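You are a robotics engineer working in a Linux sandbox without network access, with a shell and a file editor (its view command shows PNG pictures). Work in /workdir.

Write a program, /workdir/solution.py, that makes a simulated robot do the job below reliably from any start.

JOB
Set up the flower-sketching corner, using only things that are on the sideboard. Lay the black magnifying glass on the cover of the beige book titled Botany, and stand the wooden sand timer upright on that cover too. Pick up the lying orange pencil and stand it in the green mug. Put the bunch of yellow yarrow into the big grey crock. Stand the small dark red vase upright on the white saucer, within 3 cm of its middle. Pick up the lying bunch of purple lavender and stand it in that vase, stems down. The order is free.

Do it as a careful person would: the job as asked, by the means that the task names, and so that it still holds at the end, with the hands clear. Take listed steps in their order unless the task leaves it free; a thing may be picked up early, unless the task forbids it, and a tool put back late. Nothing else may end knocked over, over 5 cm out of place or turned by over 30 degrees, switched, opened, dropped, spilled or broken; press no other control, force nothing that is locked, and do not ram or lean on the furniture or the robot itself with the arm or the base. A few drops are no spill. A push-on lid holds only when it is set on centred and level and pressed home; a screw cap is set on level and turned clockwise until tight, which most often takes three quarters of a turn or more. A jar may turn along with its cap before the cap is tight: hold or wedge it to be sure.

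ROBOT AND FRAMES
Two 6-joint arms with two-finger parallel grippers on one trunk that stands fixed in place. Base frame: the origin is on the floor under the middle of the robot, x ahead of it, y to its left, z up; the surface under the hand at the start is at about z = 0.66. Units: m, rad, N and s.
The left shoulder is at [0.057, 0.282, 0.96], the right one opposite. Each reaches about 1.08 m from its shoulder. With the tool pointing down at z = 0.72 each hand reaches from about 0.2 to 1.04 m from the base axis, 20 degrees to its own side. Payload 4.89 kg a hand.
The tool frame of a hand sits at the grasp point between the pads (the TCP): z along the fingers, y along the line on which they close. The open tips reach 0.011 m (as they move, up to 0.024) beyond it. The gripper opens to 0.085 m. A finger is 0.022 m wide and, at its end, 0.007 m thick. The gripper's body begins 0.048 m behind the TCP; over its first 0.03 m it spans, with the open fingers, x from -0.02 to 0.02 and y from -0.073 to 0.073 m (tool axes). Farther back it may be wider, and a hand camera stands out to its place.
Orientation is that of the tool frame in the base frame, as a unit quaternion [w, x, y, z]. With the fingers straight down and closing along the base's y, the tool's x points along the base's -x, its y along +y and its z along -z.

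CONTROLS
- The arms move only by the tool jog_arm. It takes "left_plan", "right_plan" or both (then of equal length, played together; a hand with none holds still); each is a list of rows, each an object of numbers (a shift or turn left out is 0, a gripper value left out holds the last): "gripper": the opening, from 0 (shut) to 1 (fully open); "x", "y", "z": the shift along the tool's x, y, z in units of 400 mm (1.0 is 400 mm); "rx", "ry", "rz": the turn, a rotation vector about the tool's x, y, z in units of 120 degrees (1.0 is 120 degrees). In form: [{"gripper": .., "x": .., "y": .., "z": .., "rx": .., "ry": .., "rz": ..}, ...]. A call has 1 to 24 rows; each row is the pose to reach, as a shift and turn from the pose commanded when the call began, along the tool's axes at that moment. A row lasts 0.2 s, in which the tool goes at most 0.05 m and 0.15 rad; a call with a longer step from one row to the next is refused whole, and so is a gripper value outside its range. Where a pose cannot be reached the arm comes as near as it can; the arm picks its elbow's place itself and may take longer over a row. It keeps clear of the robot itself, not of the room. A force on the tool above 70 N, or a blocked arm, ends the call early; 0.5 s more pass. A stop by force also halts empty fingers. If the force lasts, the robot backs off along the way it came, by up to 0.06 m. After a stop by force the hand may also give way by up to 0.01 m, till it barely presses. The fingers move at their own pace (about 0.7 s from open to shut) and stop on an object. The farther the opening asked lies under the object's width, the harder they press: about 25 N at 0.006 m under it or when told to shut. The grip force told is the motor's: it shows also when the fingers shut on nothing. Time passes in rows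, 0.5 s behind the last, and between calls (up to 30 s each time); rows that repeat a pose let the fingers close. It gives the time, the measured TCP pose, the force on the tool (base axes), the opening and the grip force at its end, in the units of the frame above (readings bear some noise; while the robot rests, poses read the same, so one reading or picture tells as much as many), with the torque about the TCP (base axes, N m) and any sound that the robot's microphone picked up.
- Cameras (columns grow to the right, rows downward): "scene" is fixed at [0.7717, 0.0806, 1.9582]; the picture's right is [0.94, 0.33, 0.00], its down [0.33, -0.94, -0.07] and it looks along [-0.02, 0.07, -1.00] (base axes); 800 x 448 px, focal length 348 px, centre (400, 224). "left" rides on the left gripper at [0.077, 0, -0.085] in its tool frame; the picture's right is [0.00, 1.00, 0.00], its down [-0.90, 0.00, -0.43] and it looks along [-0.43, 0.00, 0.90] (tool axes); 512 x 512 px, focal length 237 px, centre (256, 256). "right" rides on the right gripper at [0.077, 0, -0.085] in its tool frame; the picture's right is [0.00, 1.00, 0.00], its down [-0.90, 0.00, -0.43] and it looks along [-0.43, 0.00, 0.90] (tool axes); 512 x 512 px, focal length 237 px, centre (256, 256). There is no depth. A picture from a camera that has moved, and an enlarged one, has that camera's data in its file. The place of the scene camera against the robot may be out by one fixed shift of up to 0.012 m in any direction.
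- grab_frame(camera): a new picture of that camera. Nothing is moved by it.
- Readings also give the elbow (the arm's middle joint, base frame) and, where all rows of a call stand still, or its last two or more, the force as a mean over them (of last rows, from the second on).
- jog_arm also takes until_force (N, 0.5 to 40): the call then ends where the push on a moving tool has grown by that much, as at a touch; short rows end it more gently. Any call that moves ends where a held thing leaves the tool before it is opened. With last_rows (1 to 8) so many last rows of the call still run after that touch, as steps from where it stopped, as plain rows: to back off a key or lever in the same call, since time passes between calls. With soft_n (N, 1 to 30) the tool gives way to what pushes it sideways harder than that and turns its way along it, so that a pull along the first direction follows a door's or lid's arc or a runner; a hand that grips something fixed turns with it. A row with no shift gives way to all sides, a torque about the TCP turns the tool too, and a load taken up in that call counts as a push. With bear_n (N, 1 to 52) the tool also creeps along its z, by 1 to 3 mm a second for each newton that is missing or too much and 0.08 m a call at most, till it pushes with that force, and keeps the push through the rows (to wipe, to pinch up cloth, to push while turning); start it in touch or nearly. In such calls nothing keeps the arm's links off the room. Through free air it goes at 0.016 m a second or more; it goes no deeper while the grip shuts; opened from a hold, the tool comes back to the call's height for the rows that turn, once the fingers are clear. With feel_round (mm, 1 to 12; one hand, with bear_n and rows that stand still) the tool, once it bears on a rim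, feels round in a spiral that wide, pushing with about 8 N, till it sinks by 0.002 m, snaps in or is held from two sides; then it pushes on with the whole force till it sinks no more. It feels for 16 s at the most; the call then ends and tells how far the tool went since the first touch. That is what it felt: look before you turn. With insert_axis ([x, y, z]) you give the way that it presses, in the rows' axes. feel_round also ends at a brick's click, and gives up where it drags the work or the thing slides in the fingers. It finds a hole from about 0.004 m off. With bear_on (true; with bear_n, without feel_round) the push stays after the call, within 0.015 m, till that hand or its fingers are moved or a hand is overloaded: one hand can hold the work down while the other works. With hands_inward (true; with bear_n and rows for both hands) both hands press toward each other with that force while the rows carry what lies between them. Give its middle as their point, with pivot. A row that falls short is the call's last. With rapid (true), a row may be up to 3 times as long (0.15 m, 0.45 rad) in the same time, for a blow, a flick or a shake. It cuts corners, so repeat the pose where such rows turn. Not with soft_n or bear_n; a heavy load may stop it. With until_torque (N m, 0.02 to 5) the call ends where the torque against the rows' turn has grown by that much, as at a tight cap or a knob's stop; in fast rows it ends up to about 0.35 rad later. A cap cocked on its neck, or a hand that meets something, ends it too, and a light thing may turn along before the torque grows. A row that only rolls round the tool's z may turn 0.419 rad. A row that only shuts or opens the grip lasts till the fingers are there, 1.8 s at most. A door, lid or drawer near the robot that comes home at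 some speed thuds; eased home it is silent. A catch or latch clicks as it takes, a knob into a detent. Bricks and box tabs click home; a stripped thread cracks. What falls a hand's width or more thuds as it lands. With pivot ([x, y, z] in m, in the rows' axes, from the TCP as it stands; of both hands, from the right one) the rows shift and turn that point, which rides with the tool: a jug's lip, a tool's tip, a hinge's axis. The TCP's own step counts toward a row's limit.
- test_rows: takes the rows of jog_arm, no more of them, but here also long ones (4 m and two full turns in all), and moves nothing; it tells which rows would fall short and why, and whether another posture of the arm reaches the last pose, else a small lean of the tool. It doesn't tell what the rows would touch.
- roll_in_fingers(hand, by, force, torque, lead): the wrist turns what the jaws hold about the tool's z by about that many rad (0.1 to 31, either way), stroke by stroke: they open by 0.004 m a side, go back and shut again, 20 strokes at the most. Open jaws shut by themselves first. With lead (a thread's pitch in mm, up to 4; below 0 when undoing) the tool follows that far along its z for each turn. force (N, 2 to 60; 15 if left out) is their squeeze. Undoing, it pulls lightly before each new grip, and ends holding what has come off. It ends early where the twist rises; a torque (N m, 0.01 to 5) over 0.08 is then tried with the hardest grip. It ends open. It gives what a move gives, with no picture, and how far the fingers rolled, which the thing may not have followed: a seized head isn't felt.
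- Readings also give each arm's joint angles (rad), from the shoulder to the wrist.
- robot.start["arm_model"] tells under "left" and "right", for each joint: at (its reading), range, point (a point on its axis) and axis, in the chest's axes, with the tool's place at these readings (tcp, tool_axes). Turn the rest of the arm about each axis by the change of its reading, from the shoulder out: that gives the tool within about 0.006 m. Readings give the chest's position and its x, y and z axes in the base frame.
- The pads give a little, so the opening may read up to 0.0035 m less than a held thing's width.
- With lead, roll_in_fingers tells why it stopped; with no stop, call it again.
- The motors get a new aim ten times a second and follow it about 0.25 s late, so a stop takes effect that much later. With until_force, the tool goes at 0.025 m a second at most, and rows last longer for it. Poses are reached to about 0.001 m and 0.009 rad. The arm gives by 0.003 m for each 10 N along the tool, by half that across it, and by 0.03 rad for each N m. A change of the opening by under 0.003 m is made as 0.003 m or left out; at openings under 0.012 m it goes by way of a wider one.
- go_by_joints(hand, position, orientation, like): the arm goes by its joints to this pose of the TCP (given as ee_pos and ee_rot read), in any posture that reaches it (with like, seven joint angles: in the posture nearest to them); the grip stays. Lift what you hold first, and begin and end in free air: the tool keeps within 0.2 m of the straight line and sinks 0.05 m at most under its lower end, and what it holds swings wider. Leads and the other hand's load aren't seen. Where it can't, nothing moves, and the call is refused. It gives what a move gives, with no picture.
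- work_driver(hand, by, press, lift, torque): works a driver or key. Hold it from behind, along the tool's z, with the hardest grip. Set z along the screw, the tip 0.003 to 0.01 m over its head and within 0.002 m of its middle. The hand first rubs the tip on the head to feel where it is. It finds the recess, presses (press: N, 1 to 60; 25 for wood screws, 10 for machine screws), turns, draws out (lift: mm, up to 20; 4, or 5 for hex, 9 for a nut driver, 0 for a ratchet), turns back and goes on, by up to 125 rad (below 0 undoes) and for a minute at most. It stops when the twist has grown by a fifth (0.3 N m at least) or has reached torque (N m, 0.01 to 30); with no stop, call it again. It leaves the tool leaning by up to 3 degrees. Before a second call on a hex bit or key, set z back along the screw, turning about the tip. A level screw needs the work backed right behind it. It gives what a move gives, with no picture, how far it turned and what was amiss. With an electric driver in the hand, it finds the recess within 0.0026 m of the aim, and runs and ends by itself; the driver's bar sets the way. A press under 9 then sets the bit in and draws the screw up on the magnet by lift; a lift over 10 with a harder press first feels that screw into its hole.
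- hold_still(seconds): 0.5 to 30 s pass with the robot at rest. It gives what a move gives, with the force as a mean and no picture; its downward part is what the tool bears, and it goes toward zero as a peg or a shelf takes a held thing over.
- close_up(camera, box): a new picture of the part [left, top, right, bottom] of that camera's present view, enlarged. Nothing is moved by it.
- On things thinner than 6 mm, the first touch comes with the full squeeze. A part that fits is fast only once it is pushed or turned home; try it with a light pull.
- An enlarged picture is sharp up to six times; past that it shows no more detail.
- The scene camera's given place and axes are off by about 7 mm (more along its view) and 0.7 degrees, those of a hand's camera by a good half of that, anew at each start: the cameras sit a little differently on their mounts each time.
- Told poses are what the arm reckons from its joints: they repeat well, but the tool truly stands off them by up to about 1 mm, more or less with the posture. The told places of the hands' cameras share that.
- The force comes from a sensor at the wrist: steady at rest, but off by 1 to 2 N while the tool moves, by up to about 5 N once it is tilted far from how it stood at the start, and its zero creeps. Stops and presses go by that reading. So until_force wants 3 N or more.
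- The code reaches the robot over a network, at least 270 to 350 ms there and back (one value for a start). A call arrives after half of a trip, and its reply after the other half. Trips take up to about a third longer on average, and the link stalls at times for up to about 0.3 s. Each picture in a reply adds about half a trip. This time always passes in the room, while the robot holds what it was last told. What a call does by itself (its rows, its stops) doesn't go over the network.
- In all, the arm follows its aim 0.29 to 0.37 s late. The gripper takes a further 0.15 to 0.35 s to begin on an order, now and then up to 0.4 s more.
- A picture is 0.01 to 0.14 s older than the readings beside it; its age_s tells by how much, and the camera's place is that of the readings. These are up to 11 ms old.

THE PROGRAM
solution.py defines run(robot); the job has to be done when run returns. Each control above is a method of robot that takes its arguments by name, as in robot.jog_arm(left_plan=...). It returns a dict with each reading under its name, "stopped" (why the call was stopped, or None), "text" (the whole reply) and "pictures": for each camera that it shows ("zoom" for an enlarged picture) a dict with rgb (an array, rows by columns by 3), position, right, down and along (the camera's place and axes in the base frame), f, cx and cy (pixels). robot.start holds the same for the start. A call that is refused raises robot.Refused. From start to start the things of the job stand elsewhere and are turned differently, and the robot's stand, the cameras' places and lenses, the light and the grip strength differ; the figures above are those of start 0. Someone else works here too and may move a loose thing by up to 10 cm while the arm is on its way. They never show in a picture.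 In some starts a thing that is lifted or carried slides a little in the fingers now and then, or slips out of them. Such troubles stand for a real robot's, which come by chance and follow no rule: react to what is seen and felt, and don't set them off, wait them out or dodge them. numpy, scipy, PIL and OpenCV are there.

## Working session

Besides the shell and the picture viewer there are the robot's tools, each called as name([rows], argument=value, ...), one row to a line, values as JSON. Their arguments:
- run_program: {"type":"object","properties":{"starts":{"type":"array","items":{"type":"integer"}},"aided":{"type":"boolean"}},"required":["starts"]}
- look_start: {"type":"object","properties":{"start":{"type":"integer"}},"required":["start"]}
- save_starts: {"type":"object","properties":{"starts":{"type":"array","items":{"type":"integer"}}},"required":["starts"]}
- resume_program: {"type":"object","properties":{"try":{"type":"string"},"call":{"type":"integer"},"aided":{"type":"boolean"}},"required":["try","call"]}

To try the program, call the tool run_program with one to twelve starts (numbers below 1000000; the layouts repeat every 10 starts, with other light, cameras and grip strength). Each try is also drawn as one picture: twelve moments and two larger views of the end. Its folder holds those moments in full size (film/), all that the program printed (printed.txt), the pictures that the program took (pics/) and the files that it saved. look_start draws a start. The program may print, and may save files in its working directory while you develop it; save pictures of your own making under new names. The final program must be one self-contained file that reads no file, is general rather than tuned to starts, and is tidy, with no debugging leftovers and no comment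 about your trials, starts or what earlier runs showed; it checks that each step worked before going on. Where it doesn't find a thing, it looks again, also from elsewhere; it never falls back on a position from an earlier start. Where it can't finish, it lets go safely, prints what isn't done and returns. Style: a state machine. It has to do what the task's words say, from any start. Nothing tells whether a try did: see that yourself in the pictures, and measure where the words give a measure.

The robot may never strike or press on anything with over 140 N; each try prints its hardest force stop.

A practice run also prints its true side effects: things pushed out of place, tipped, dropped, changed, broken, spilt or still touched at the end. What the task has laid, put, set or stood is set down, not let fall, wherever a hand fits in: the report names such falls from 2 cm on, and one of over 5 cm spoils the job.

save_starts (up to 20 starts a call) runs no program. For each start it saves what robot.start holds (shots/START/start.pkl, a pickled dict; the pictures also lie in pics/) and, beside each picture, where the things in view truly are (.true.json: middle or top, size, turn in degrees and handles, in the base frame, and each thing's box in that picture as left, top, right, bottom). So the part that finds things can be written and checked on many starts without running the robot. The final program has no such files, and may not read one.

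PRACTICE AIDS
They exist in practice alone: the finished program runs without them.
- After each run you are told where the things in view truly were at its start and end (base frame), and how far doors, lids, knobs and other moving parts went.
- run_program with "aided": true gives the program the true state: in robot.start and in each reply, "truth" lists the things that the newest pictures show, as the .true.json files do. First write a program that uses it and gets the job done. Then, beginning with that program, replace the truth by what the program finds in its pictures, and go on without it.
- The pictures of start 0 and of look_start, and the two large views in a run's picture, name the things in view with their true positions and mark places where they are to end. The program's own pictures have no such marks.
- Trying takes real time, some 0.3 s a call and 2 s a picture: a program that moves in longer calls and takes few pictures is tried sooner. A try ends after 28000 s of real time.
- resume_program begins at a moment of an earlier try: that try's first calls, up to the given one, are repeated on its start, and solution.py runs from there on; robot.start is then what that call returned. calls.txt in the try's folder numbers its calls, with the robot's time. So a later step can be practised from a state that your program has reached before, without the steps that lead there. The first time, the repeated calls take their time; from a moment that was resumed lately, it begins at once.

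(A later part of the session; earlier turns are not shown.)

View /tmp/ends0.png

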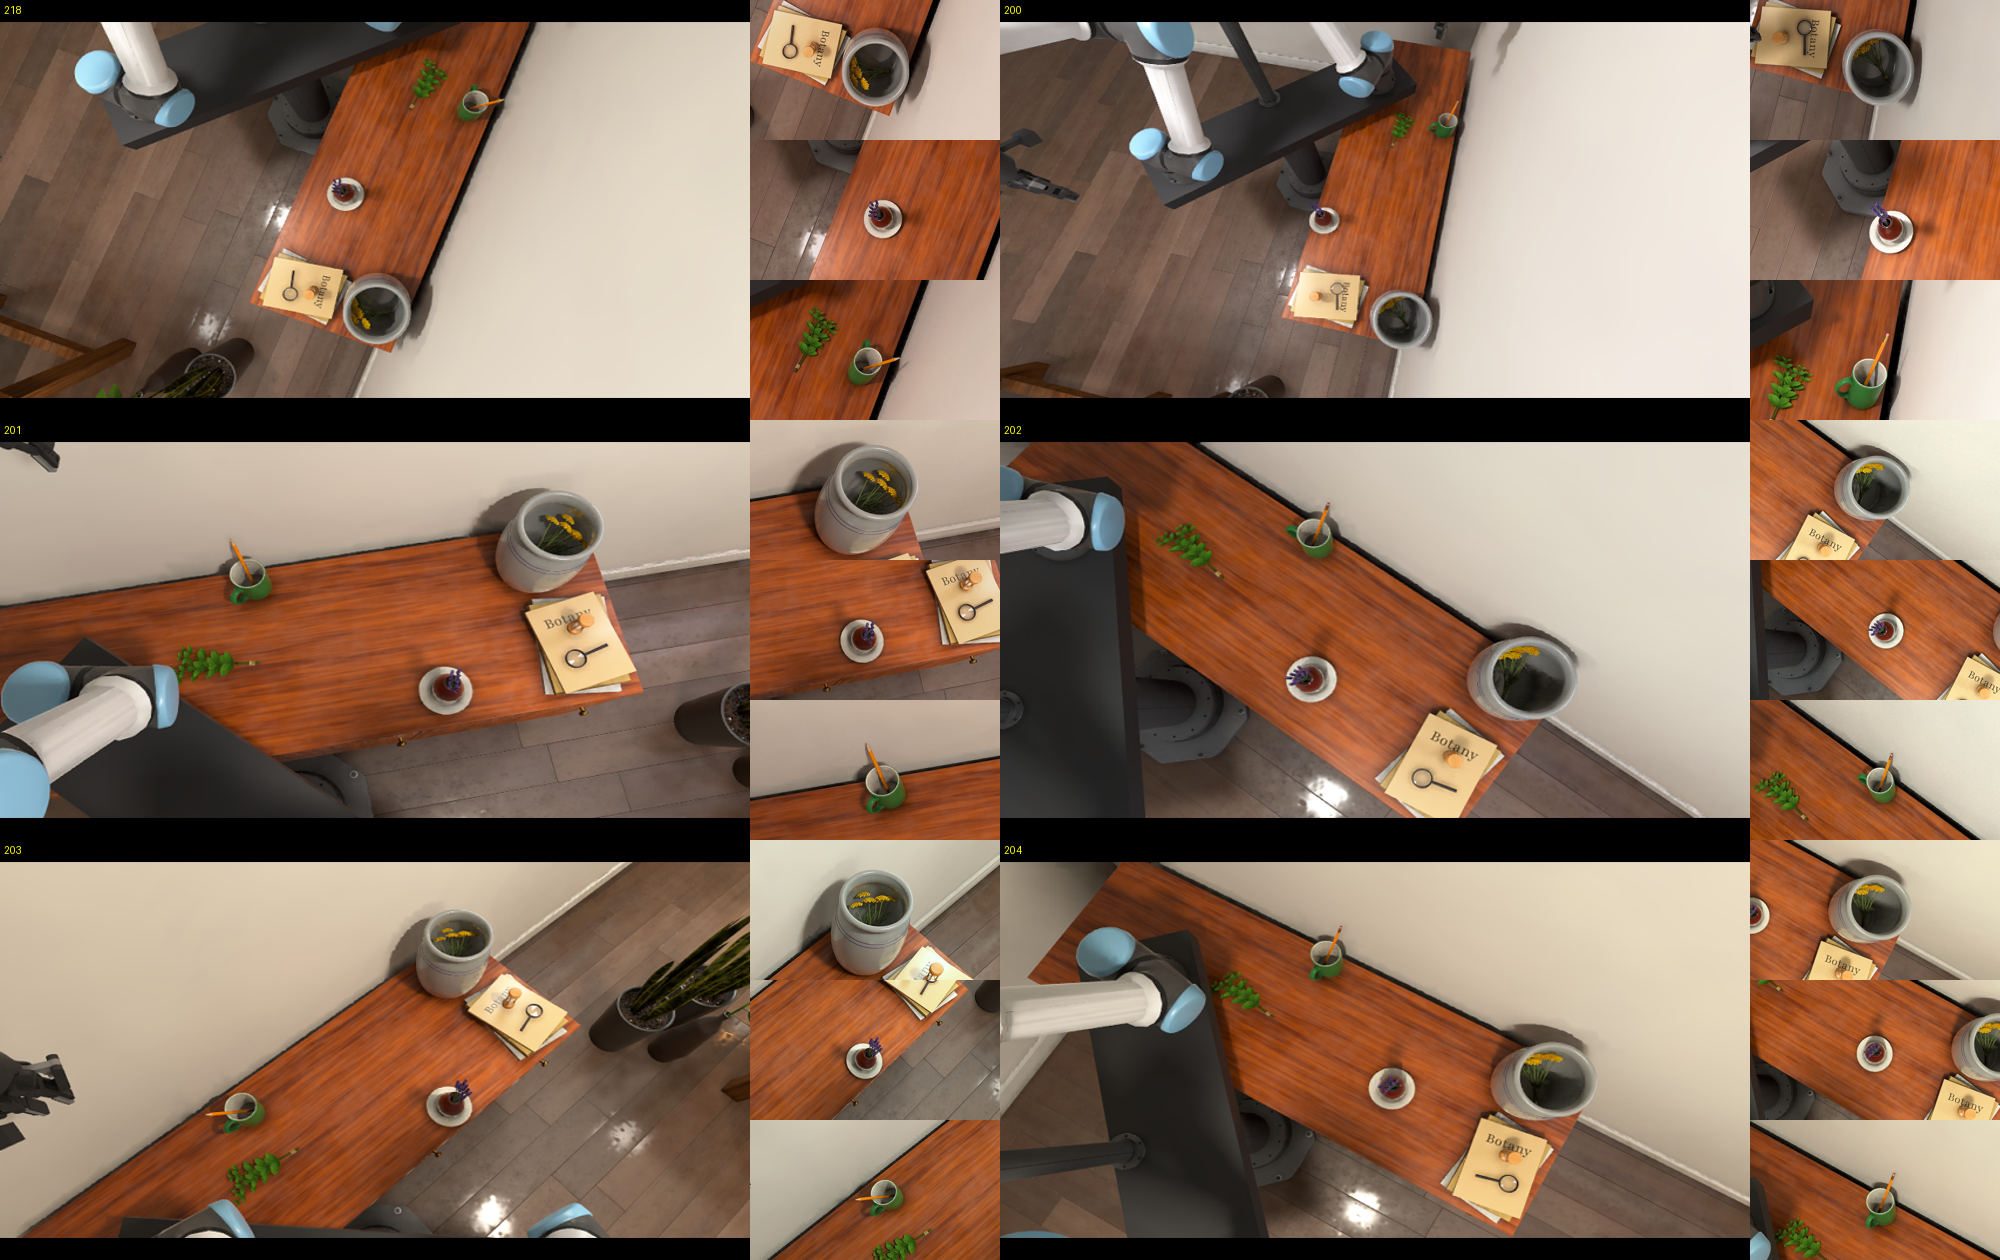

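View /tmp/ends1.png

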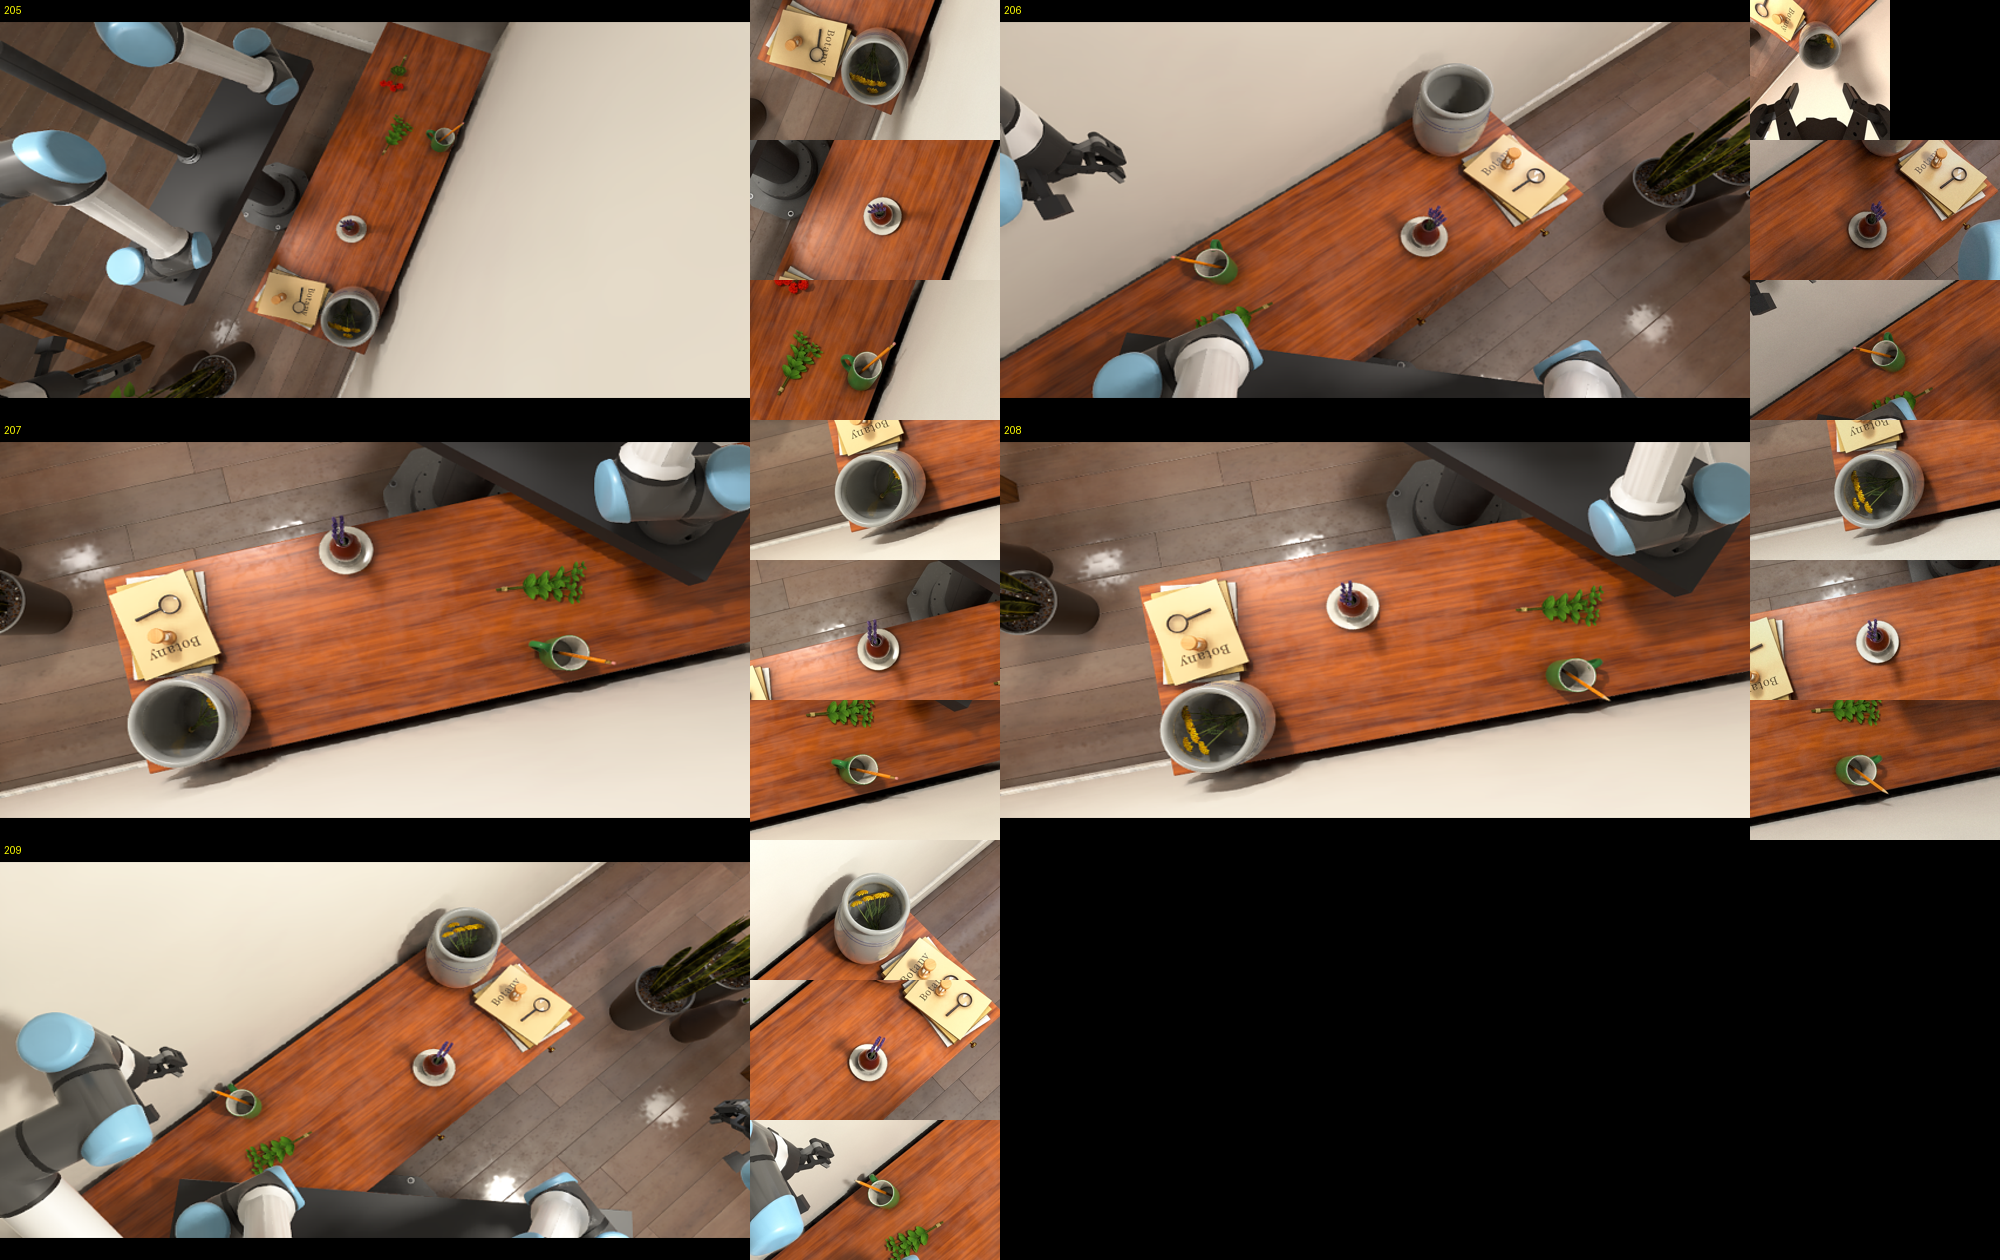

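```bash
cd /workdir; python3 - <<'E'
from PIL import Image, ImageDraw
d='runs/087_start215/pics/'
names=['225_zoom','229_zoom','232_zoom','236_zoom','247_zoom','253_zoom','292_zoom','295_zoom','299_zoom','302_zoom','305_zoom','311_right']
W=Image.new('RGB',(4*450,3*400))
for i,n in enumerate(names):
    im=Image.open(d+n+'.png').convert('RGB'); im.thumbnail((450,400))
    ImageDraw.Draw(im).text((4,4),n,fill=(255,255,0))
    W.paste(im,((i%4)*450,(i//4)*400))
W.save('/tmp/m215b.png')
E
grep -n "^def \|^class " src/40_find.py; sed -n '/^LOWER_END/,$p' src/40_find.py
```

```text
4:def green(rgb, _):
9:def stem_green(rgb, _):
14:def deep_green(rgb, _):
19:def purple(rgb, _):
24:def yellow(rgb, _):
29:def beige(rgb, _):
34:def light_wood(rgb, _):
39:def orange(rgb, _):
43:def twine(rgb, _):
48:def colourless(rgb, _):
52:def white(rgb, step):
56:def sandy(rgb, _):
60:def dark_red(rgb, _):
65:def narrow(image, size, step, operation):
70:def dark_line(rgb, step):
74:def dark_spot(rgb, step):
78:def light_line(rgb, step):
83:def grey_line(rgb, step):
87:def redder(rgb, step):
94:def orientation(image):
100:def outline(rgb, _):
107:def disc(radius):
111:def ring(radius, half):
115:def profile(*corners):
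121:def bar(start, end, half):
125:def joined(*shapes):
130:class Cue:
149:class Looks:
207:def looks_of(name, z):
212:class Sighting:
219:def evidence(feature, views, grid, z):
230:def correlate(values, kernel):
236:def best_match(looks, views, grid, z, yaws, prior):
255:def only(allowed):
259:def distances(points, middle):
263:def within(middle, radius, favoured=0.0):
268:def search(looks, views, area, z, prior, yaw=0.0, swing=np.pi):
279:def displacement(name, a, b):
286:def find_anywhere(name, views, board, z):
293:def find_near(name, views, expected, radius=0.13):
305:def match_in_place(name, view, expected, swing):
311:def hanging_from_origin(distance):
319:def sight_lower_end(name, view, expected, tool):
333:def hanging_pose(name, sights, expected, tool):
346:def pose_by_heads(view, expected, tool):
357:def colour_area(feature, view, middle, radius, facing=UP):
365:def shows_in_holder(name, view, holder):
379:def find_clutter(views, scene):
LOWER_END = {
    "lavender": Looks([Cue(stem_green, 0.0, bar(0.002, 0.07, 0.004), 0.005), Cue(twine, 0.0, TIE, 0.004, 0.6),
                       Cue(outline, 0.0, bar(0.002, 0.07, 0.0042), weight=0.6)], 0.27, 0.045, 0.036, 360, 0.0015),
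    "pencil": Looks([Cue(orange, 0.0, bar(0.015, 0.09, 0.0038), 0.004), Cue(outline, 0.0, bar(0.015, 0.09, 0.0038))],
                    0.3, 0.045, 0.052, 360, 0.0015),
}
HEADS_FROM_ABOVE = Looks([Cue(yellow, 0.0, bar(-0.017, 0.017, 0.053), 0.015)], 0.3, 0.072, period=180, step=0.003)
LOWER_POINTS = np.array([(0.0, 0.0, 0.0), (0.07, 0.0, 0.0)])


def looks_of(name, z):
    return TIMER_ON_COVER if name == "timer" and z > SURFACE_HEIGHT + BOOK_TOP / 2 else LOOKS[name]


@dataclass
class Sighting:
    """Where a thing was seen, how well its visible part fits, and how much of it was visible."""
    pose: Pose
    fit: float
    visible: float


def evidence(feature, views, grid, z):
    """The feature as a mean over the views, the sharper ones counting more, and where any view gives it."""
    total, weights = np.zeros(grid.shape, np.float32), np.zeros(grid.shape, np.float32)
    for view in views:
        rgb, grain = view.flat(grid, z)
        weight = 1 / np.maximum(grain, 0.0015) ** 2
        if weight.any():
            total, weights = total + feature(rgb, grid.step) * weight, weights + weight
    return total / np.maximum(weights, 1), weights > 0


def correlate(values, kernel):
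    if np.iscomplexobj(kernel):
        return correlate(values.real, kernel.real) - correlate(values.imag, kernel.imag)
    return cv2.filter2D(np.ascontiguousarray(values), -1, kernel.astype(np.float32), borderType=cv2.BORDER_CONSTANT)


def best_match(looks, views, grid, z, yaws, prior):
    """The best sighting on the grid at one of the yaws; prior(points, yaw) adds to the score of its middle's place."""
    maps = [evidence(cue.feature, views, grid, z + cue.height) for cue in looks.cues]
    shares = np.array([cue.weight for cue in looks.cues]) / sum(cue.weight for cue in looks.cues)
    offsets = Grid(np.zeros(3), (looks.reach,) * 2, grid.step, grid.across).points(0.0)
    points, best = grid.points(z), None
    for yaw in yaws:
        x, y = offsets @ heading(yaw) + looks.middle, offsets @ heading(yaw + np.pi / 2)
        kernels = [share * cue.kernel(x, y, grid.step) for share, cue in zip(shares, looks.cues)]
        score = sum(correlate(values, kernel) for (values, _), kernel in zip(maps, kernels)) + prior(points, yaw)
        spot = np.unravel_index(np.argmax(score), score.shape)
        if best is None or score[spot] > best[0]:
            best = score[spot], spot, yaw, kernels
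    score, spot, yaw, kernels = best
    visible = sum(share * correlate(seen.astype(np.float32), np.abs(kernel) / np.abs(kernel).sum())[spot]
                  for share, (_, seen), kernel in zip(shares, maps, kernels))
    return Sighting(Pose(points[spot] - looks.middle * heading(yaw), turn(yaw * UP)), score / max(visible, 0.3), visible)


def only(allowed):
    return np.where(allowed, 0.0, -9.0)


def distances(points, middle):
    return np.hypot(points[..., 0] - middle[0], points[..., 1] - middle[1])


def within(middle, radius, favoured=0.0):
    """A prior that allows a disc, and prefers a smaller one."""
    return lambda points, _: only(distances(points, middle) < radius) + 0.06 * (distances(points, middle) < favoured)


def search(looks, views, area, z, prior, yaw=0.0, swing=np.pi):
    """Finds the best match in an area (a grid of any step), within swing of that yaw: first roughly, then finely."""
    spacing, swing = 2.2 * looks.step / looks.reach, min(swing, np.radians(looks.period) / 2)
    grid = replace(area, half=np.add(area.half, looks.reach), step=looks.step)
    found = best_match(looks, views, grid, z, yaw + np.arange(-swing, swing + 1e-6, spacing), prior)
    middle, yaw = found.pose.apply(looks.middle * X_AXIS), azimuth(found.pose.R[:, 0])
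    grid = Grid(middle, (looks.reach + 3 * looks.step,) * 2, looks.step / 3)
    yaws = yaw + spacing * np.linspace(-1, 1, 11) if swing else [yaw]
    return best_match(looks, views, grid, z, yaws, within(middle, 3 * looks.step))


def displacement(name, a, b):
    """How far apart two poses put a thing, at the place where they differ most."""
    if name in BODY:
        return float(np.linalg.norm(a.apply(BODY[name][:, :3]) - b.apply(BODY[name][:, :3]), axis=1).max())
    return gap(a.p, b.p)


def find_anywhere(name, views, board, z):
    """Searches the whole top for a thing whose frame lies at height z. Returns its pose, or None."""
    longer = replace(board, ends=(board.ends[0] - 0.1, board.ends[1] + 0.1))
    found = search(looks_of(name, z), views, board_grid(longer, 1), z, lambda points, _: only(longer.inset(points) > -0.01))
    return found.pose if found.fit > looks_of(name, z).least and found.visible > 0.75 else None


def find_near(name, views, expected, radius=0.13):
    """Searches round an expected pose; less proof is needed that the thing is still right there."""
    looks = looks_of(name, expected.p[2])
    middle = expected.apply(looks.middle * X_AXIS)
    found = search(looks, views, Grid(middle, (radius,) * 2, 1), expected.p[2], within(middle, radius, 0.012),
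                   azimuth(expected.R[:, 0]), 1.0 if name == "tipped timer" else np.pi)
    if displacement(name, found.pose, expected) < 0.012:
        still_there = found.fit > 0.7 * looks.least and found.visible > 0.4
        return (expected if name == "crock" else found.pose) if still_there else None
    return found.pose if found.fit > looks.least and found.visible > 0.75 else None


def match_in_place(name, view, expected, swing):
    looks = looks_of(name, expected.p[2])
    middle = expected.apply(looks.middle * X_AXIS)
    return search(looks, [view], Grid(middle, (0.012, 0.012), 1), expected.p[2], within(middle, 0.012), azimuth(expected.R[:, 0]), swing)


def hanging_from_origin(distance):
    """A prior for a place on a thing that may have turned about the origin, and slid a little from that distance."""
    def prior(points, yaw):
        slid = np.abs(points @ heading(yaw) + distance)
        return only((np.abs(points @ heading(yaw + np.pi / 2)) < 0.015) & (slid < 0.035)) - 4 * slid
    return prior


def sight_lower_end(name, view, expected, tool):
    """The lines of sight (eye, rays) to the two LOWER_POINTS of a held thing, or None if the view does not show them."""
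    looks, axis = LOWER_END[name], expected.R[:, 0]
    end = expected.apply(AXIS_HEIGHT[name] * UP)
    held_at = end + axis * ((tool.p - end) @ axis)
    frame = Pose(held_at, axes(axis, view.pose.p - held_at) @ axes(X_AXIS, UP))
    middle = frame.inverse().apply(end + looks.middle * axis)
    found = search(looks, [replace(view, pose=frame.inverse() @ view.pose)], Grid(middle, (0.05, 0.09), 1), 0.0,
                   hanging_from_origin(-middle[0]), 0.0, 1.0)
    if found.fit > looks.least and found.visible > 0.5:
        return view.pose.p, unit((frame @ found.pose).apply(LOWER_POINTS) - view.pose.p)
    return None


def hanging_pose(name, sights, expected, tool):
    """A held thing's pose that agrees best with the lines of sight and with how the pads let it move."""
    points = expected.apply(LOWER_POINTS + AXIS_HEIGHT[name] * UP)
    laws = [[(way / spread, point) for way, spread in zip(tool.R.T, (0.02, 0.005, 0.03))] for point in points]
    for eye, rays in sights:
        aside = unit(np.cross(*rays))
        for law, ray in zip(laws, rays):
            law += [(aside / 0.0006, eye), (np.cross(aside, ray) / (0.005 if name == "lavender" else 0.03), eye)]
    end, upper = (np.linalg.lstsq([way for way, _ in law], [way @ point for way, point in law], rcond=None)[0] for law in laws)
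    R = turn_between(expected.R[:, 0], unit(upper - end)) @ expected.R
    return Pose(end - AXIS_HEIGHT[name] * R[:, 2], R)


def pose_by_heads(view, expected, tool):
    """The pose of the held yarrow, which may have turned between the pads, by a view of its heads from above; or None."""
    heads = expected.apply(HEADS)
    found = search(HEADS_FROM_ABOVE, [view], Grid(heads, (0.08, 0.08), 1), heads[2], within(heads, 0.08),
                   azimuth(expected.R[:, 2]), 0.0)
    if found.fit < HEADS_FROM_ABOVE.least or found.visible < 0.5:
        return None
    R = turn_between(unit(heads - tool.p), unit(found.pose.p - tool.p))
    return Pose(tool.p + R @ (expected.p - tool.p), R @ expected.R)


def colour_area(feature, view, middle, radius, facing=UP):
    """The area that shows the feature on a disc, in square centimetres."""
    frame = Pose(middle, axes(facing, unit([0.3, 0.8, 0.5])))
    grid = Grid(np.zeros(3), (radius,) * 2, 0.001)
    values, _ = evidence(feature, [replace(view, pose=frame.inverse() @ view.pose)], grid, 0.0)
    return float(values[distances(grid.points(0.0), grid.middle) < radius].sum()) / 100


def shows_in_holder(name, view, holder):
    """Whether the view shows the yarrow, the lavender or the pencil in its holder."""
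    if name == "lavender":
        heads = holder.p + 0.185 * UP
        return colour_area(purple, view, heads, 0.055, view.pose.p - heads) > 2.0
    mouth = holder.p + {"pencil": MUG_HEIGHT, "yarrow": CROCK_HEIGHT}[name] * UP
    if unit(view.pose.p - mouth)[2] < 0.5:
        return False
    if name == "pencil":
        return colour_area(orange, view, mouth, MUG_RIM - 0.008) > 2.7
    inside, with_rim = (colour_area(yellow, view, mouth, radius) for radius in (CROCK_MOUTH + 0.005, 0.13))
    return inside > 0.8 and with_rim - inside < 3.0


def find_clutter(views, scene):
    """Tubes that cover what else lies on the top: places that no view shows as wood."""
    def wooden(rgb, _):
        r, g, _ = channels(rgb)
        return ramp(yellowness(rgb), 0.1, 0.16) * ramp(yellowness(rgb), 0.56, 0.48) * ramp(r / (g + 2), 1.06, 1.15)

    board = scene.board
    grid = board_grid(board, 0.003)
    wood, seen = evidence(wooden, views, grid, board.z + 0.012)
    share = cv2.blur(((wood < 0.25) & seen).astype(np.float32), (9, 9))[4::9, 4::9]
    spots = grid.points(board.z)[4::9, 4::9][share > 0.2]
    known = np.array([tube for name, pose in scene.things.items() for tube in tubes_of(name, pose)]).reshape(-1, 5)
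    return [(x, y, -1, 0.022, board.z + 0.04) for x, y, _ in spots[board.inset(spots) > 0.025]
            if (np.hypot(known[:, 0] - x, known[:, 1] - y) - known[:, 3] > 0.03).all()]
```

View /tmp/m215b.png

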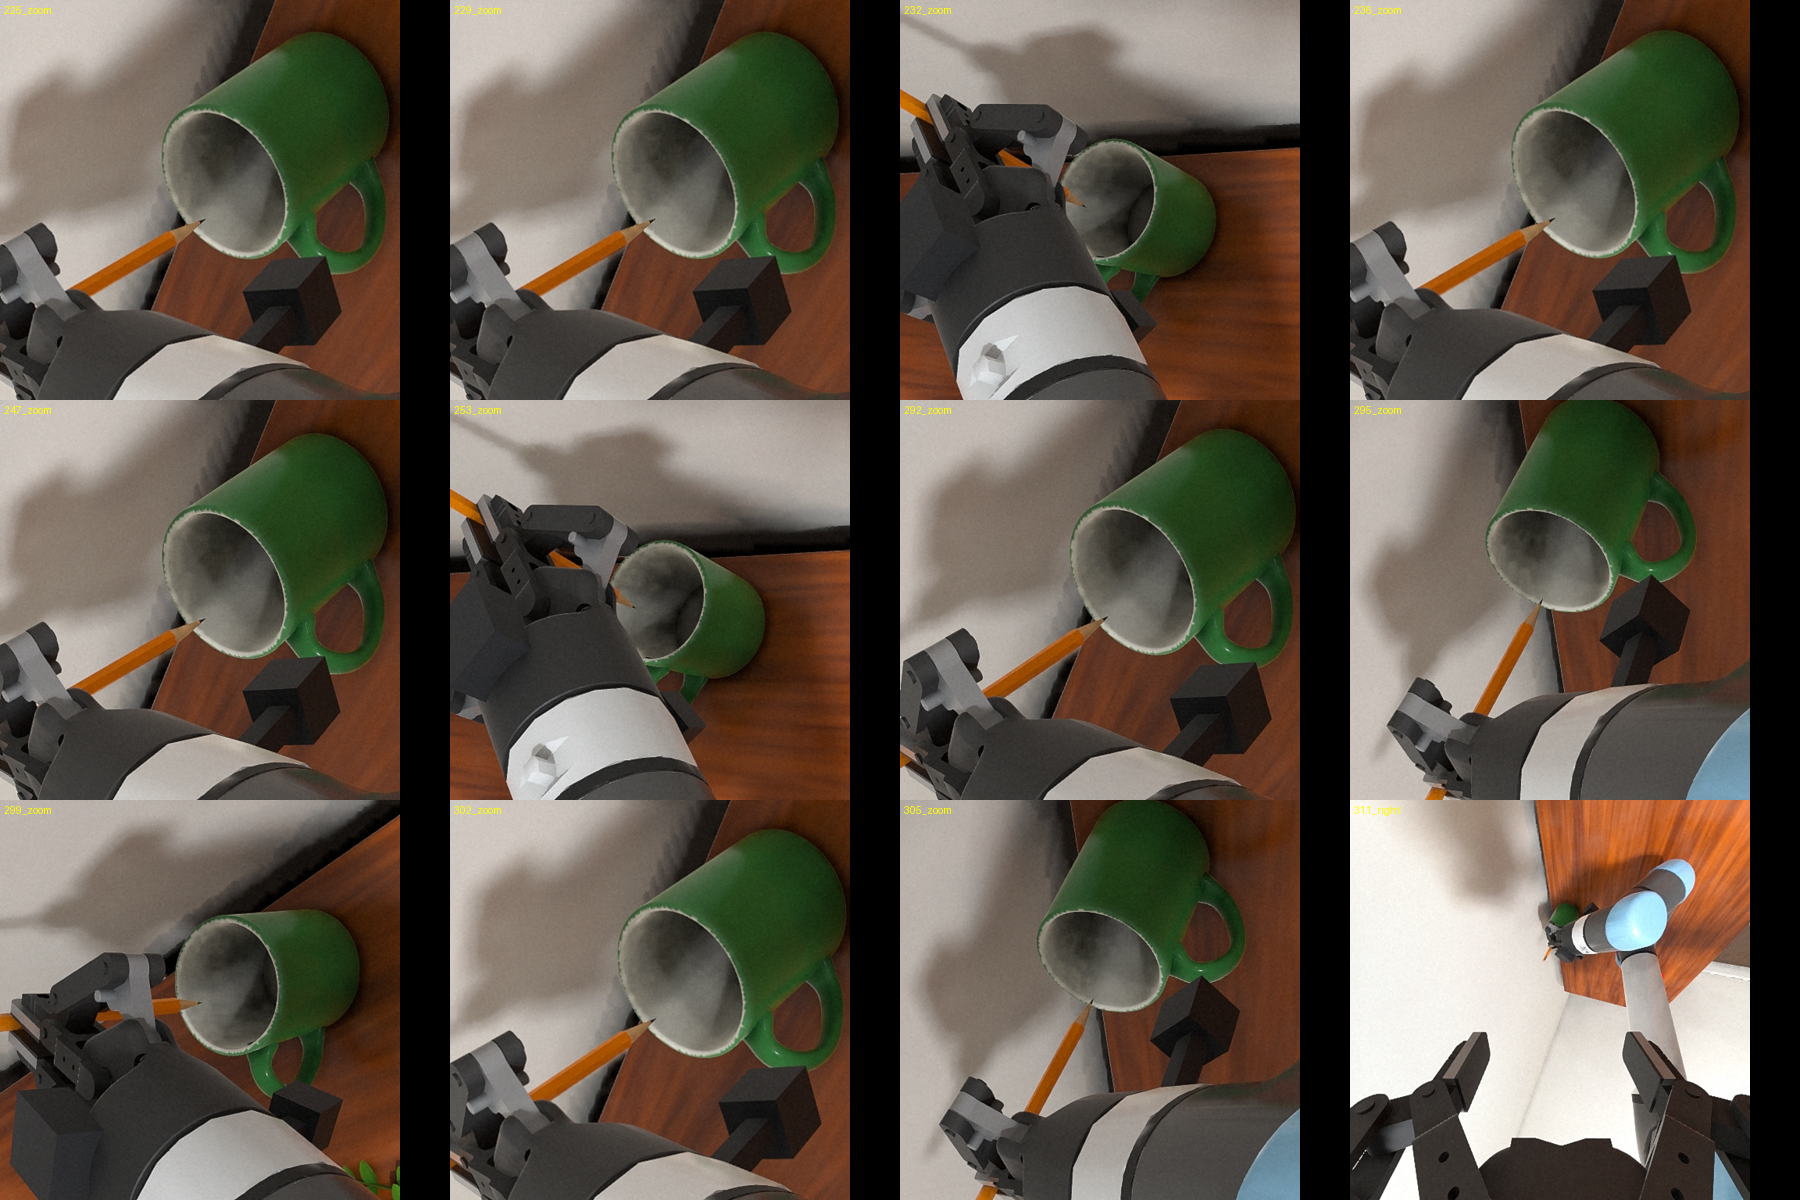

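```bash
cd /workdir; cat /tmp/w1.py; cat dev/log.py dev/truth.py dev/dv.py dev/mk.sh; ls dev; ls /tmp/*.py
```

```text
exec(open('/workdir/dev/dv.py').read())
def job_at(run,i):
    R=records(run); r=R[i]; b,cl=pickle.load(open(f'/workdir/runs/{run}/scene.pkl','rb'))
    class Rb: start=r['reading']
    j=Job(Rb); j.scene=Scene(Board(**b),{k:Pose(*v) for k,v in r['things'].items()},cl,set())
    j.rig.camera_error=r['error']
    if r['name']: j.transfer=Transfer(r['name'],r['arm'],0,None,Pose(*r['grasp']),None,None)
    return j,R
if __name__=='__main__':
  for run in ('075_start68','079_start138','079_start129','075_start69','079_start128'):
    R=records(run); i=[k for k,r in enumerate(R) if r['state']=='align' and r['name']=='pencil'][0]
    j,R=job_at(run,i); j.scene.placed={'magnifier','timer','yarrow','vase','lavender'}
    arm=j.transfer.arm; w=other(arm); tool=j.rig.pose(arm); end=j.held_pose().p
    print(run,i,arm,'tool',tool.p,'z',tool.R[:,2],'x',tool.R[:,0],'mug',j.scene.things['mug'].p,'uv',np.round(j.scene.board.local(end),2),'q watcher',j.rig.joints(w))
    def aim(arm,poses,costs):
        start, space = j.rig.joints(arm), j.planner().space(arm, j.rig.opening(arm))
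        q = np.vstack([joints_for(arm, poses, flip) for flip in (1, -1)])
        rough = np.tile(costs, 2) + 0.15 * np.abs(q - start).sum(axis=1) + 1.5 * (q[:, 4] * start[4] < 0)
        best = np.argsort(rough)[:np.count_nonzero(~np.isnan(rough))]
        room = space.room(q[best]); ks=sorted(np.flatnonzero(room > 0.025), key=lambda k: rough[best[k]] + strain(q[best[k]], room[k] / 2))
        print('  reach',len(best),'room',len(ks))
        for k in ks[:6]:
            t=time.time(); c=space.route(start,q[best[k]],j.rng); e=(poses[best[k]%len(poses)]@CAMERA_MOUNT).p-end
            print('    ',round(costs[best[k]%len(poses)],1),q[best[k]].round(2),'eye',e.round(2),'across',round(abs(unit(e)@tool.R[:,1]),2),bool(c),round(time.time()-t,1))
        return False
    j.aim_camera=aim
    for el in (0.55,0.8): j.watch(w,[end+0.04*UP,end-0.03*UP],[tool.R[:,2]],el,0.12)


# ---- development hooks
import pickle, time, builtins, traceback
np.set_printoptions(precision=4,suppress=True,linewidth=170)
_LOG=open('log.txt','w'); _DUMP=open('views.pkl','wb'); TRUTH={}; JOB=[None]; STATE=['']; _N=[0]; _SAID=[]
def log(*a):
    t=JOB[0].rig.reading.get('time_s',0) if JOB[0] else 0
    _LOG.write(f'{t:6.1f} '+' '.join(map(str,a))+'\n'); _LOG.flush()
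def print(*a): log('SAY',*a); _SAID.append(' '.join(map(str,a))[:70])
def _truth(r):
    if 'truth' in r:
        t=r['truth']; t=t['things'] if isinstance(t,dict) else t
        for x in t: TRUTH[x['name']+('/top' if 'top' in x else '')]=x
class Spy:
    def __init__(s,r): s._r=r; s.start=r.start; s.Refused=r.Refused; _truth(r.start); s.n=0
    def __getattr__(s,n):
        f=getattr(s._r,n)
        def g(**k):
            s.n+=1; r=f(**k); _truth(r)
            odd=[x[:x.find(';')][:110] for x in r['text'].split('\n') if x and not x.startswith(('left','right','chest','time_s'))]
            if odd and n not in('grab_frame','close_up'): log('   ODD',s.n,n,odd)
            return r
        return g
_view_of=Rig.view_of
def view_of(s,camera,picture):
    v=_view_of(s,camera,picture); j=JOB[0]; t=j.transfer if j else None; v.index=_N[0]; _N[0]+=1
    pickle.dump(dict(camera=camera,picture={k:(cv2.imencode('.png',np.asarray(x,np.uint8))[1] if k=='rgb' else x) for k,x in picture.items()},reading={k:x for k,x in s.reading.items() if k not in('pictures','truth','arm_model')},truth=dict(TRUTH),state=STATE[0],name=t and t.name,arm=t and t.arm,holding=j and list(j.held),grasp=t and (t.grasp.p,t.grasp.R),error=dict(s.camera_error),things=j and j.scene and {k:(x.p,x.R) for k,x in j.scene.things.items()}),_DUMP); _DUMP.flush()
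    return v
Rig.view_of=view_of
_search=search
def search(looks,views,*a,**k):
    f=_search(looks,views,*a,**k); n=[k for d in(LOOKS,{"timer2":TIMER_ON_COVER,"heads":HEADS_FROM_ABOVE,"end":LOWER_END['lavender'],'pend':LOWER_END['pencil']}) for k,v in d.items() if v is looks]
    log('    see',n[0] if n else '?',f'#{_N[0]-1}x{len(views)} {f.fit:.2f}/{f.visible:.2f}',f.pose.p.round(3),round(np.degrees(azimuth(f.pose.R[:,0]))),inspect.stack()[1].function); return f
import inspect
_hang=hanging_pose
def hanging_pose(name,sights,expected,tool):
    P=_hang(name,sights,expected,tool); log('    hang',len(sights),'shift in tool',((P.p-expected.p)@tool.R*1000).round(1),'turn',round(np.degrees(np.arccos(min(1,P.R[:,0]@expected.R[:,0]))),1),'eyes',[(round(np.degrees(azimuth(e-P.p))),round(np.linalg.norm(e-P.p),2)) for e,_ in sights]); return P
_pbh=pose_by_heads
def pose_by_heads(view,expected,tool):
    P=_pbh(view,expected,tool); y=TRUTH.get('yarrow bunch')
    log('    heads',P and ((P.apply(HEADS)-expected.apply(HEADS))@expected.R*1000).round(),'tilt',round(np.degrees(np.arccos(expected.R[2,2]))),P and round(np.degrees(np.arccos(P.R[2,2]))),y and y['tilt']); return P
_area=colour_area
def colour_area(f,v,*a):
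    x=_area(f,v,*a); log('    area',f.__name__,v.camera,f'#{_N[0]-1}',round(x,1)); return x
_so=Rig.set_opening
def _set(s,arm,w):
    r=_so(s,arm,w)
    if STATE[0] not in('approach','survey'): log(f'    grip {arm[0]} {w*1000:.1f}: {s.opening(arm)*1000:.1f}/{s.squeeze(arm):.1f}')
    return r
Rig.set_opening=_set
def _spy(c,n,show):
    f=getattr(c,n)
    def g(s,*a,**k): r=f(s,*a,**k); log('   ',n,show(s,r,*a)); return r
    setattr(c,n,g)
_spy(Skills,'lower',lambda s,r,arm,*a:(round(r,4),s.rig.force(arm),s.rig.opening(arm),s.rig.squeeze(arm)))
_spy(Skills,'holds',lambda s,r,arm:(r,s.rig.opening(arm),s.rig.squeeze(arm)))
_spy(Skills,'feel_for_top',lambda s,r,arm,p,g:round(r.p[2]-p.p[2],4))
_spy(Skills,'squeeze_gently',lambda s,r,arm,w:f'{s.rig.asked[arm]*1000:.1f}>{s.rig.opening(arm)*1000:.1f}/{s.rig.squeeze(arm):.1f}')
_spy(Skills,'aim_camera',lambda s,r,*a:r)
def _wrap(n):
    f=getattr(Job,n)
    def g(s):
        STATE[0]=n; t=s.transfer; t0=time.process_time(); log(n.upper(),t and t.name,'call',s.rig.robot.n)
        try: return f(s)
        finally:
            t=s.transfer
            x=[k for k,v in NAMES.items() if t and v==t.name]; x=TRUTH.get(x[0]) if x else None
            if n in('choose','hand_over') and t: log('  plan',t.name,t.arm,'flip',np.sign(t.q_hover[4]),'cost',round(t.cost,1),'lean',round(np.degrees(np.arccos(min(1,-t.grasp.R[2,2])))),'side',np.sign(t.grasp.R[0,0]),'down',t.set_down.pose.p,f'cpu {time.process_time()-t0:.1f}')
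            elif x or time.process_time()-t0>3: log('  end',n,x and (x['centre'],x['yaw'],x['tilt']),f'cpu {time.process_time()-t0:.1f}')
            if n=='survey' and s.scene: log('board',s.scene.board,'clutter',len(s.scene.clutter)); pickle.dump([dict(vars(s.scene.board)),s.scene.clutter],open('scene.pkl','wb'))
    setattr(Job,n,g)
for _s in State:
    if _s is not State.DONE: _wrap(_s.name.lower())
def run(robot):
    JOB[0]=Job(Spy(robot))
    try: JOB[0].run()
    except Exception: log(traceback.format_exc()); builtins.print('CRASH',traceback.format_exc()[-300:]); pass
    finally: builtins.print(' | '.join(_SAID)[:500])
_set2=Rig.set_opening
def _set3(s,arm,w):
    j=JOB[0]; y=STATE[0]=='set_down' and j.transfer.name=='yarrow' and w>0.08
    if y: s.look(other(arm))
    r=_set2(s,arm,w)
    if y: s.look(arm); s.look(other(arm)); log('    released #',_N[0]-1,s.force(arm),[v['centre']+[v['tilt']] for k,v in TRUTH.items() if 'yarrow' in k])
    return r
Rig.set_opening=_set3
NAMES={'magnifying glass':'magnifier','botany book':'book','sand timer':'timer','pencil':'pencil','mug':'mug','yarrow bunch':'yarrow','stoneware crock':'crock','glazed vase':'vase','saucer':'saucer','lavender bunch':'lavender'}
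def truth_poses(things):
    out={}
    for t in things:
        n=NAMES.get(t['name'])
        if n is None: continue
        yaw=np.radians(t['yaw']); R=turn(yaw*UP)
        if n=='mug':
            if 'top' in t: out[n]=Pose(at_height(t['top'],.66),R)
            elif n not in out: out[n]=Pose(at_height(t['centre'],.66)-.018*R[:,0],R)
            continue
        c=np.array(t['centre']); f=at_height(c,t['foot_top_z'][0])
        if n=='book': out[n]=Pose(at_height(c,.7),R)
        elif n=='pencil': R=turn((yaw+np.pi/2)*UP); out[n]=Pose(at_height(c,.66)-.089*R[:,0],R)
        elif n in LENGTH: out[n]=Pose(at_height(c,.66)-LENGTH[n]/2*R[:,0],R)
        elif n=='magnifier': R=turn((yaw+MAGFLIP)*UP); out[n]=Pose(f-.029*R[:,0],R)
        else: out[n]=Pose(f,np.eye(3))
    return out
MAGFLIP=0
import sys; sys.path.insert(0,'/workdir/dev')
from core import *
import pickle,time,json,glob
exec(open('/workdir/dev/truth.py').read())
np.set_printoptions(precision=4,suppress=True,linewidth=170)
def records(run):
    out=[]
    with open(f'/workdir/runs/{run}/views.pkl','rb') as f:
        while True:
            try: r=pickle.load(f)
            except EOFError: return out
            r['picture']['rgb']=cv2.imdecode(r['picture']['rgb'],1); out.append(r)
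def view_of(r,error=None):
    class R: start=r['reading']
    rig=Rig(R); rig.camera_error=r['error'] if error is None else error
    return rig.view_of(r['camera'],r['picture'])
def montage(ims,cols,size=None,path='/workdir/dev/o.png'):
    size=size or ims[0].shape[1::-1]; ims=[np.clip(i,0,255).astype('u1') for i in ims]; ims=[np.dstack([i]*3) if i.ndim==2 else i for i in ims]
    out=[]
    for i in ims:
        k=min(size[0]/i.shape[1],size[1]/i.shape[0]); i=cv2.resize(i,None,fx=k,fy=k,interpolation=cv2.INTER_AREA if k<1 else cv2.INTER_CUBIC)[:size[1],:size[0]]
        o=np.zeros((size[1],size[0],3),'u1'); o[:i.shape[0],:i.shape[1]]=i; out.append(o)
    out+=[out[0]*0]*(-len(out)%cols)
    cv2.imwrite(path,np.vstack([np.hstack(out[k:k+cols]) for k in range(0,len(out),cols)])[...,::-1])
#!/bin/bash
cd /workdir; cat src/*.py > dev/core.py; [ -n "$1" ] && cat dev/core.py "$@" > solution.py; true
aided.py
b1.py
b2.py
base0.py
beam.py
c1.py
core.py
ds.py
dv.py
ed.py
exp.py
exp2.py
explore_lib.py
f1.py
f2.py
f3.py
f4.py
g.sh
job.sh
kin.py
lg.sh
log.py
lst.py
m0.png
m3.png
m6.png
m9.png
mk.sh
mkres.py
mock.py
mont.py
o.png
o2.png
ortho.py
p1.py
sum.sh
t1.py
t2.py
t3.py
t4.py
truth.py
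/tmp/a.py
/tmp/a1.py
/tmp/b8.py
/tmp/e.py
/tmp/e1.py
/tmp/e1lib.py
/tmp/e2.py
/tmp/e3.py
/tmp/e4.py
/tmp/e5.py
/tmp/e6.py
/tmp/e7.py
/tmp/exp_solution.py
/tmp/final_087.py
/tmp/gd.py
/tmp/gr.py
/tmp/gs.py
/tmp/lv.py
/tmp/pa.py
/tmp/res.py
/tmp/slips.py
/tmp/t1.py
/tmp/t10.py
/tmp/t11.py
/tmp/t12.py
/tmp/t13.py
/tmp/t14.py
/tmp/t2.py
/tmp/t3.py
/tmp/t4.py
/tmp/t5.py
/tmp/t6.py
/tmp/t7.py
/tmp/t8.py
/tmp/t9.py
/tmp/unused.py
/tmp/v1.py
/tmp/v2.py
/tmp/v3.py
/tmp/v4.py
/tmp/v5.py
/tmp/w1.py
/tmp/w10.py
/tmp/w2.py
/tmp/w3.py
/tmp/w4.py
/tmp/w5.py
/tmp/w6.py
/tmp/w7.py
/tmp/w8.py
/tmp/w9.py
/tmp/x1.py
/tmp/x10.py
/tmp/x11.py
/tmp/x12.py
/tmp/x2.py
/tmp/x3.py
/tmp/x4.py
/tmp/x5.py
/tmp/x6.py
/tmp/x7.py
/tmp/x8.py
/tmp/x9.py
```

```bash
cd /workdir; grep -h "see pend" runs/08[0-6]_*/log.txt | awk '{print $5}' | sort -t/ -k2 -n | tr '\n' ' '; echo; grep -l "see pend" runs/08*/log.txt | tr '\n' ' '; cat runs/087_start215/pics/225_zoom.json | head -50; cat dev/mkres.py dev/ed.py
```

```text
0.00/0.00 0.78/0.84 0.78/0.84 0.63/0.86 0.63/0.86 0.90/0.86 0.90/0.86 0.60/0.91 0.60/0.91 0.67/0.91 0.67/0.91 0.70/0.92 0.70/0.92 0.73/0.94 0.73/0.94 0.67/0.95 0.67/0.95 0.81/0.95 0.81/0.95 0.80/0.96 0.80/0.96 0.86/0.96 0.86/0.96 0.81/0.97 0.81/0.97 0.71/0.98 0.71/0.98 0.63/0.99 0.63/0.99 0.81/0.99 0.81/0.99 0.87/0.99 0.87/0.99 0.64/1.00 0.64/1.00 
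runs/081_start148/log.txt runs/081_start149/log.txt runs/082_start148/log.txt runs/082_start68/log.txt runs/082_start78/log.txt runs/082_start79/log.txt runs/084_start150/log.txt runs/084_start151/log.txt runs/084_start152/log.txt runs/084_start153/log.txt runs/084_start154/log.txt runs/084_start155/log.txt runs/084_start156/log.txt runs/084_start157/log.txt runs/084_start158/log.txt runs/084_start159/log.txt runs/084_start168/log.txt runs/084_start178/log.txt {"position": [0.6156, 0.0366, 1.143], "right": [-0.7425, -0.2694, -0.6133], "down": [-0.6651, 0.4063, 0.6266], "along": [0.0804, 0.8731, -0.4809], "f": 1425.7, "cx": 228.9, "cy": 704.8, "age_s": 0.13}# mkres.py RUN VIEWINDEX "placed names" [extra.py]: solution.py that takes up the job with the scene known at that view
import sys,subprocess
exec(open('/workdir/dev/dv.py').read())
run,i,placed=sys.argv[1],int(sys.argv[2]),sys.argv[3].split()
R=records(run); r=R[i]; b,cl=pickle.load(open(f'/workdir/runs/{run}/scene.pkl','rb'))
L=lambda x: np.asarray(x,float).tolist()
eye=L(R[0]['picture']['position'])
txt=f'''
def _survey(s):
    b=Board(np.array({L(b['origin'])}),np.array({L(b['inward'])}),{float(b['depth'])},tuple({L(b['ends'])}),{float(b['z'])})
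    s.scene=Scene(b,{{k:Pose(np.array(p),np.array(R)) for k,(p,R) in { {k:(L(p),L(R)) for k,(p,R) in r['things'].items()} }.items()}},[tuple(t) for t in {L(cl)}],set({placed}))
    s.rig.camera_error={{k:np.array(v) for k,v in { {k:L(v) for k,v in r['error'].items()} }.items()}}
    spots=[b.point(u,v) for u in np.arange(b.ends[0]-.15,b.ends[1],.12) for v in (-.1,-.25,-.38)]
    cl=[(*p[:2],-1,.1,b.z+.25) for p in spots if min(gap(p,shoulder(a)) for a in ARMS)>.36]
    for a in ARMS: s.parking[a]=parking_posture(Space(b,cl,a,np.array([-.9,-.5,1.6,1.1,1.57,0]),FULL_OPENING),a,np.array({eye}))
    return experiment(s) if 'experiment' in globals() else State.CHOOSE
Job.survey=_survey
'''
open('/tmp/res.py','w').write(txt)
subprocess.run(['bash','/workdir/dev/mk.sh','dev/truth.py','dev/log.py','/tmp/res.py']+sys.argv[4:])
def sub(path,a,b,n=1):
    path='/workdir/src/'+path if '/' not in path else path
    s=open(path).read(); assert s.count(a)>=1,(path,a); open(path,'w').write(s.replace(a,b) if n==0 else s.replace(a,b,n))
def between(path,a,b,new):
    path='/workdir/src/'+path if '/' not in path else path
    s=open(path).read(); i=s.index(a); j=s.index(b,i); open(path,'w').write(s[:i]+new+s[j:])
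```

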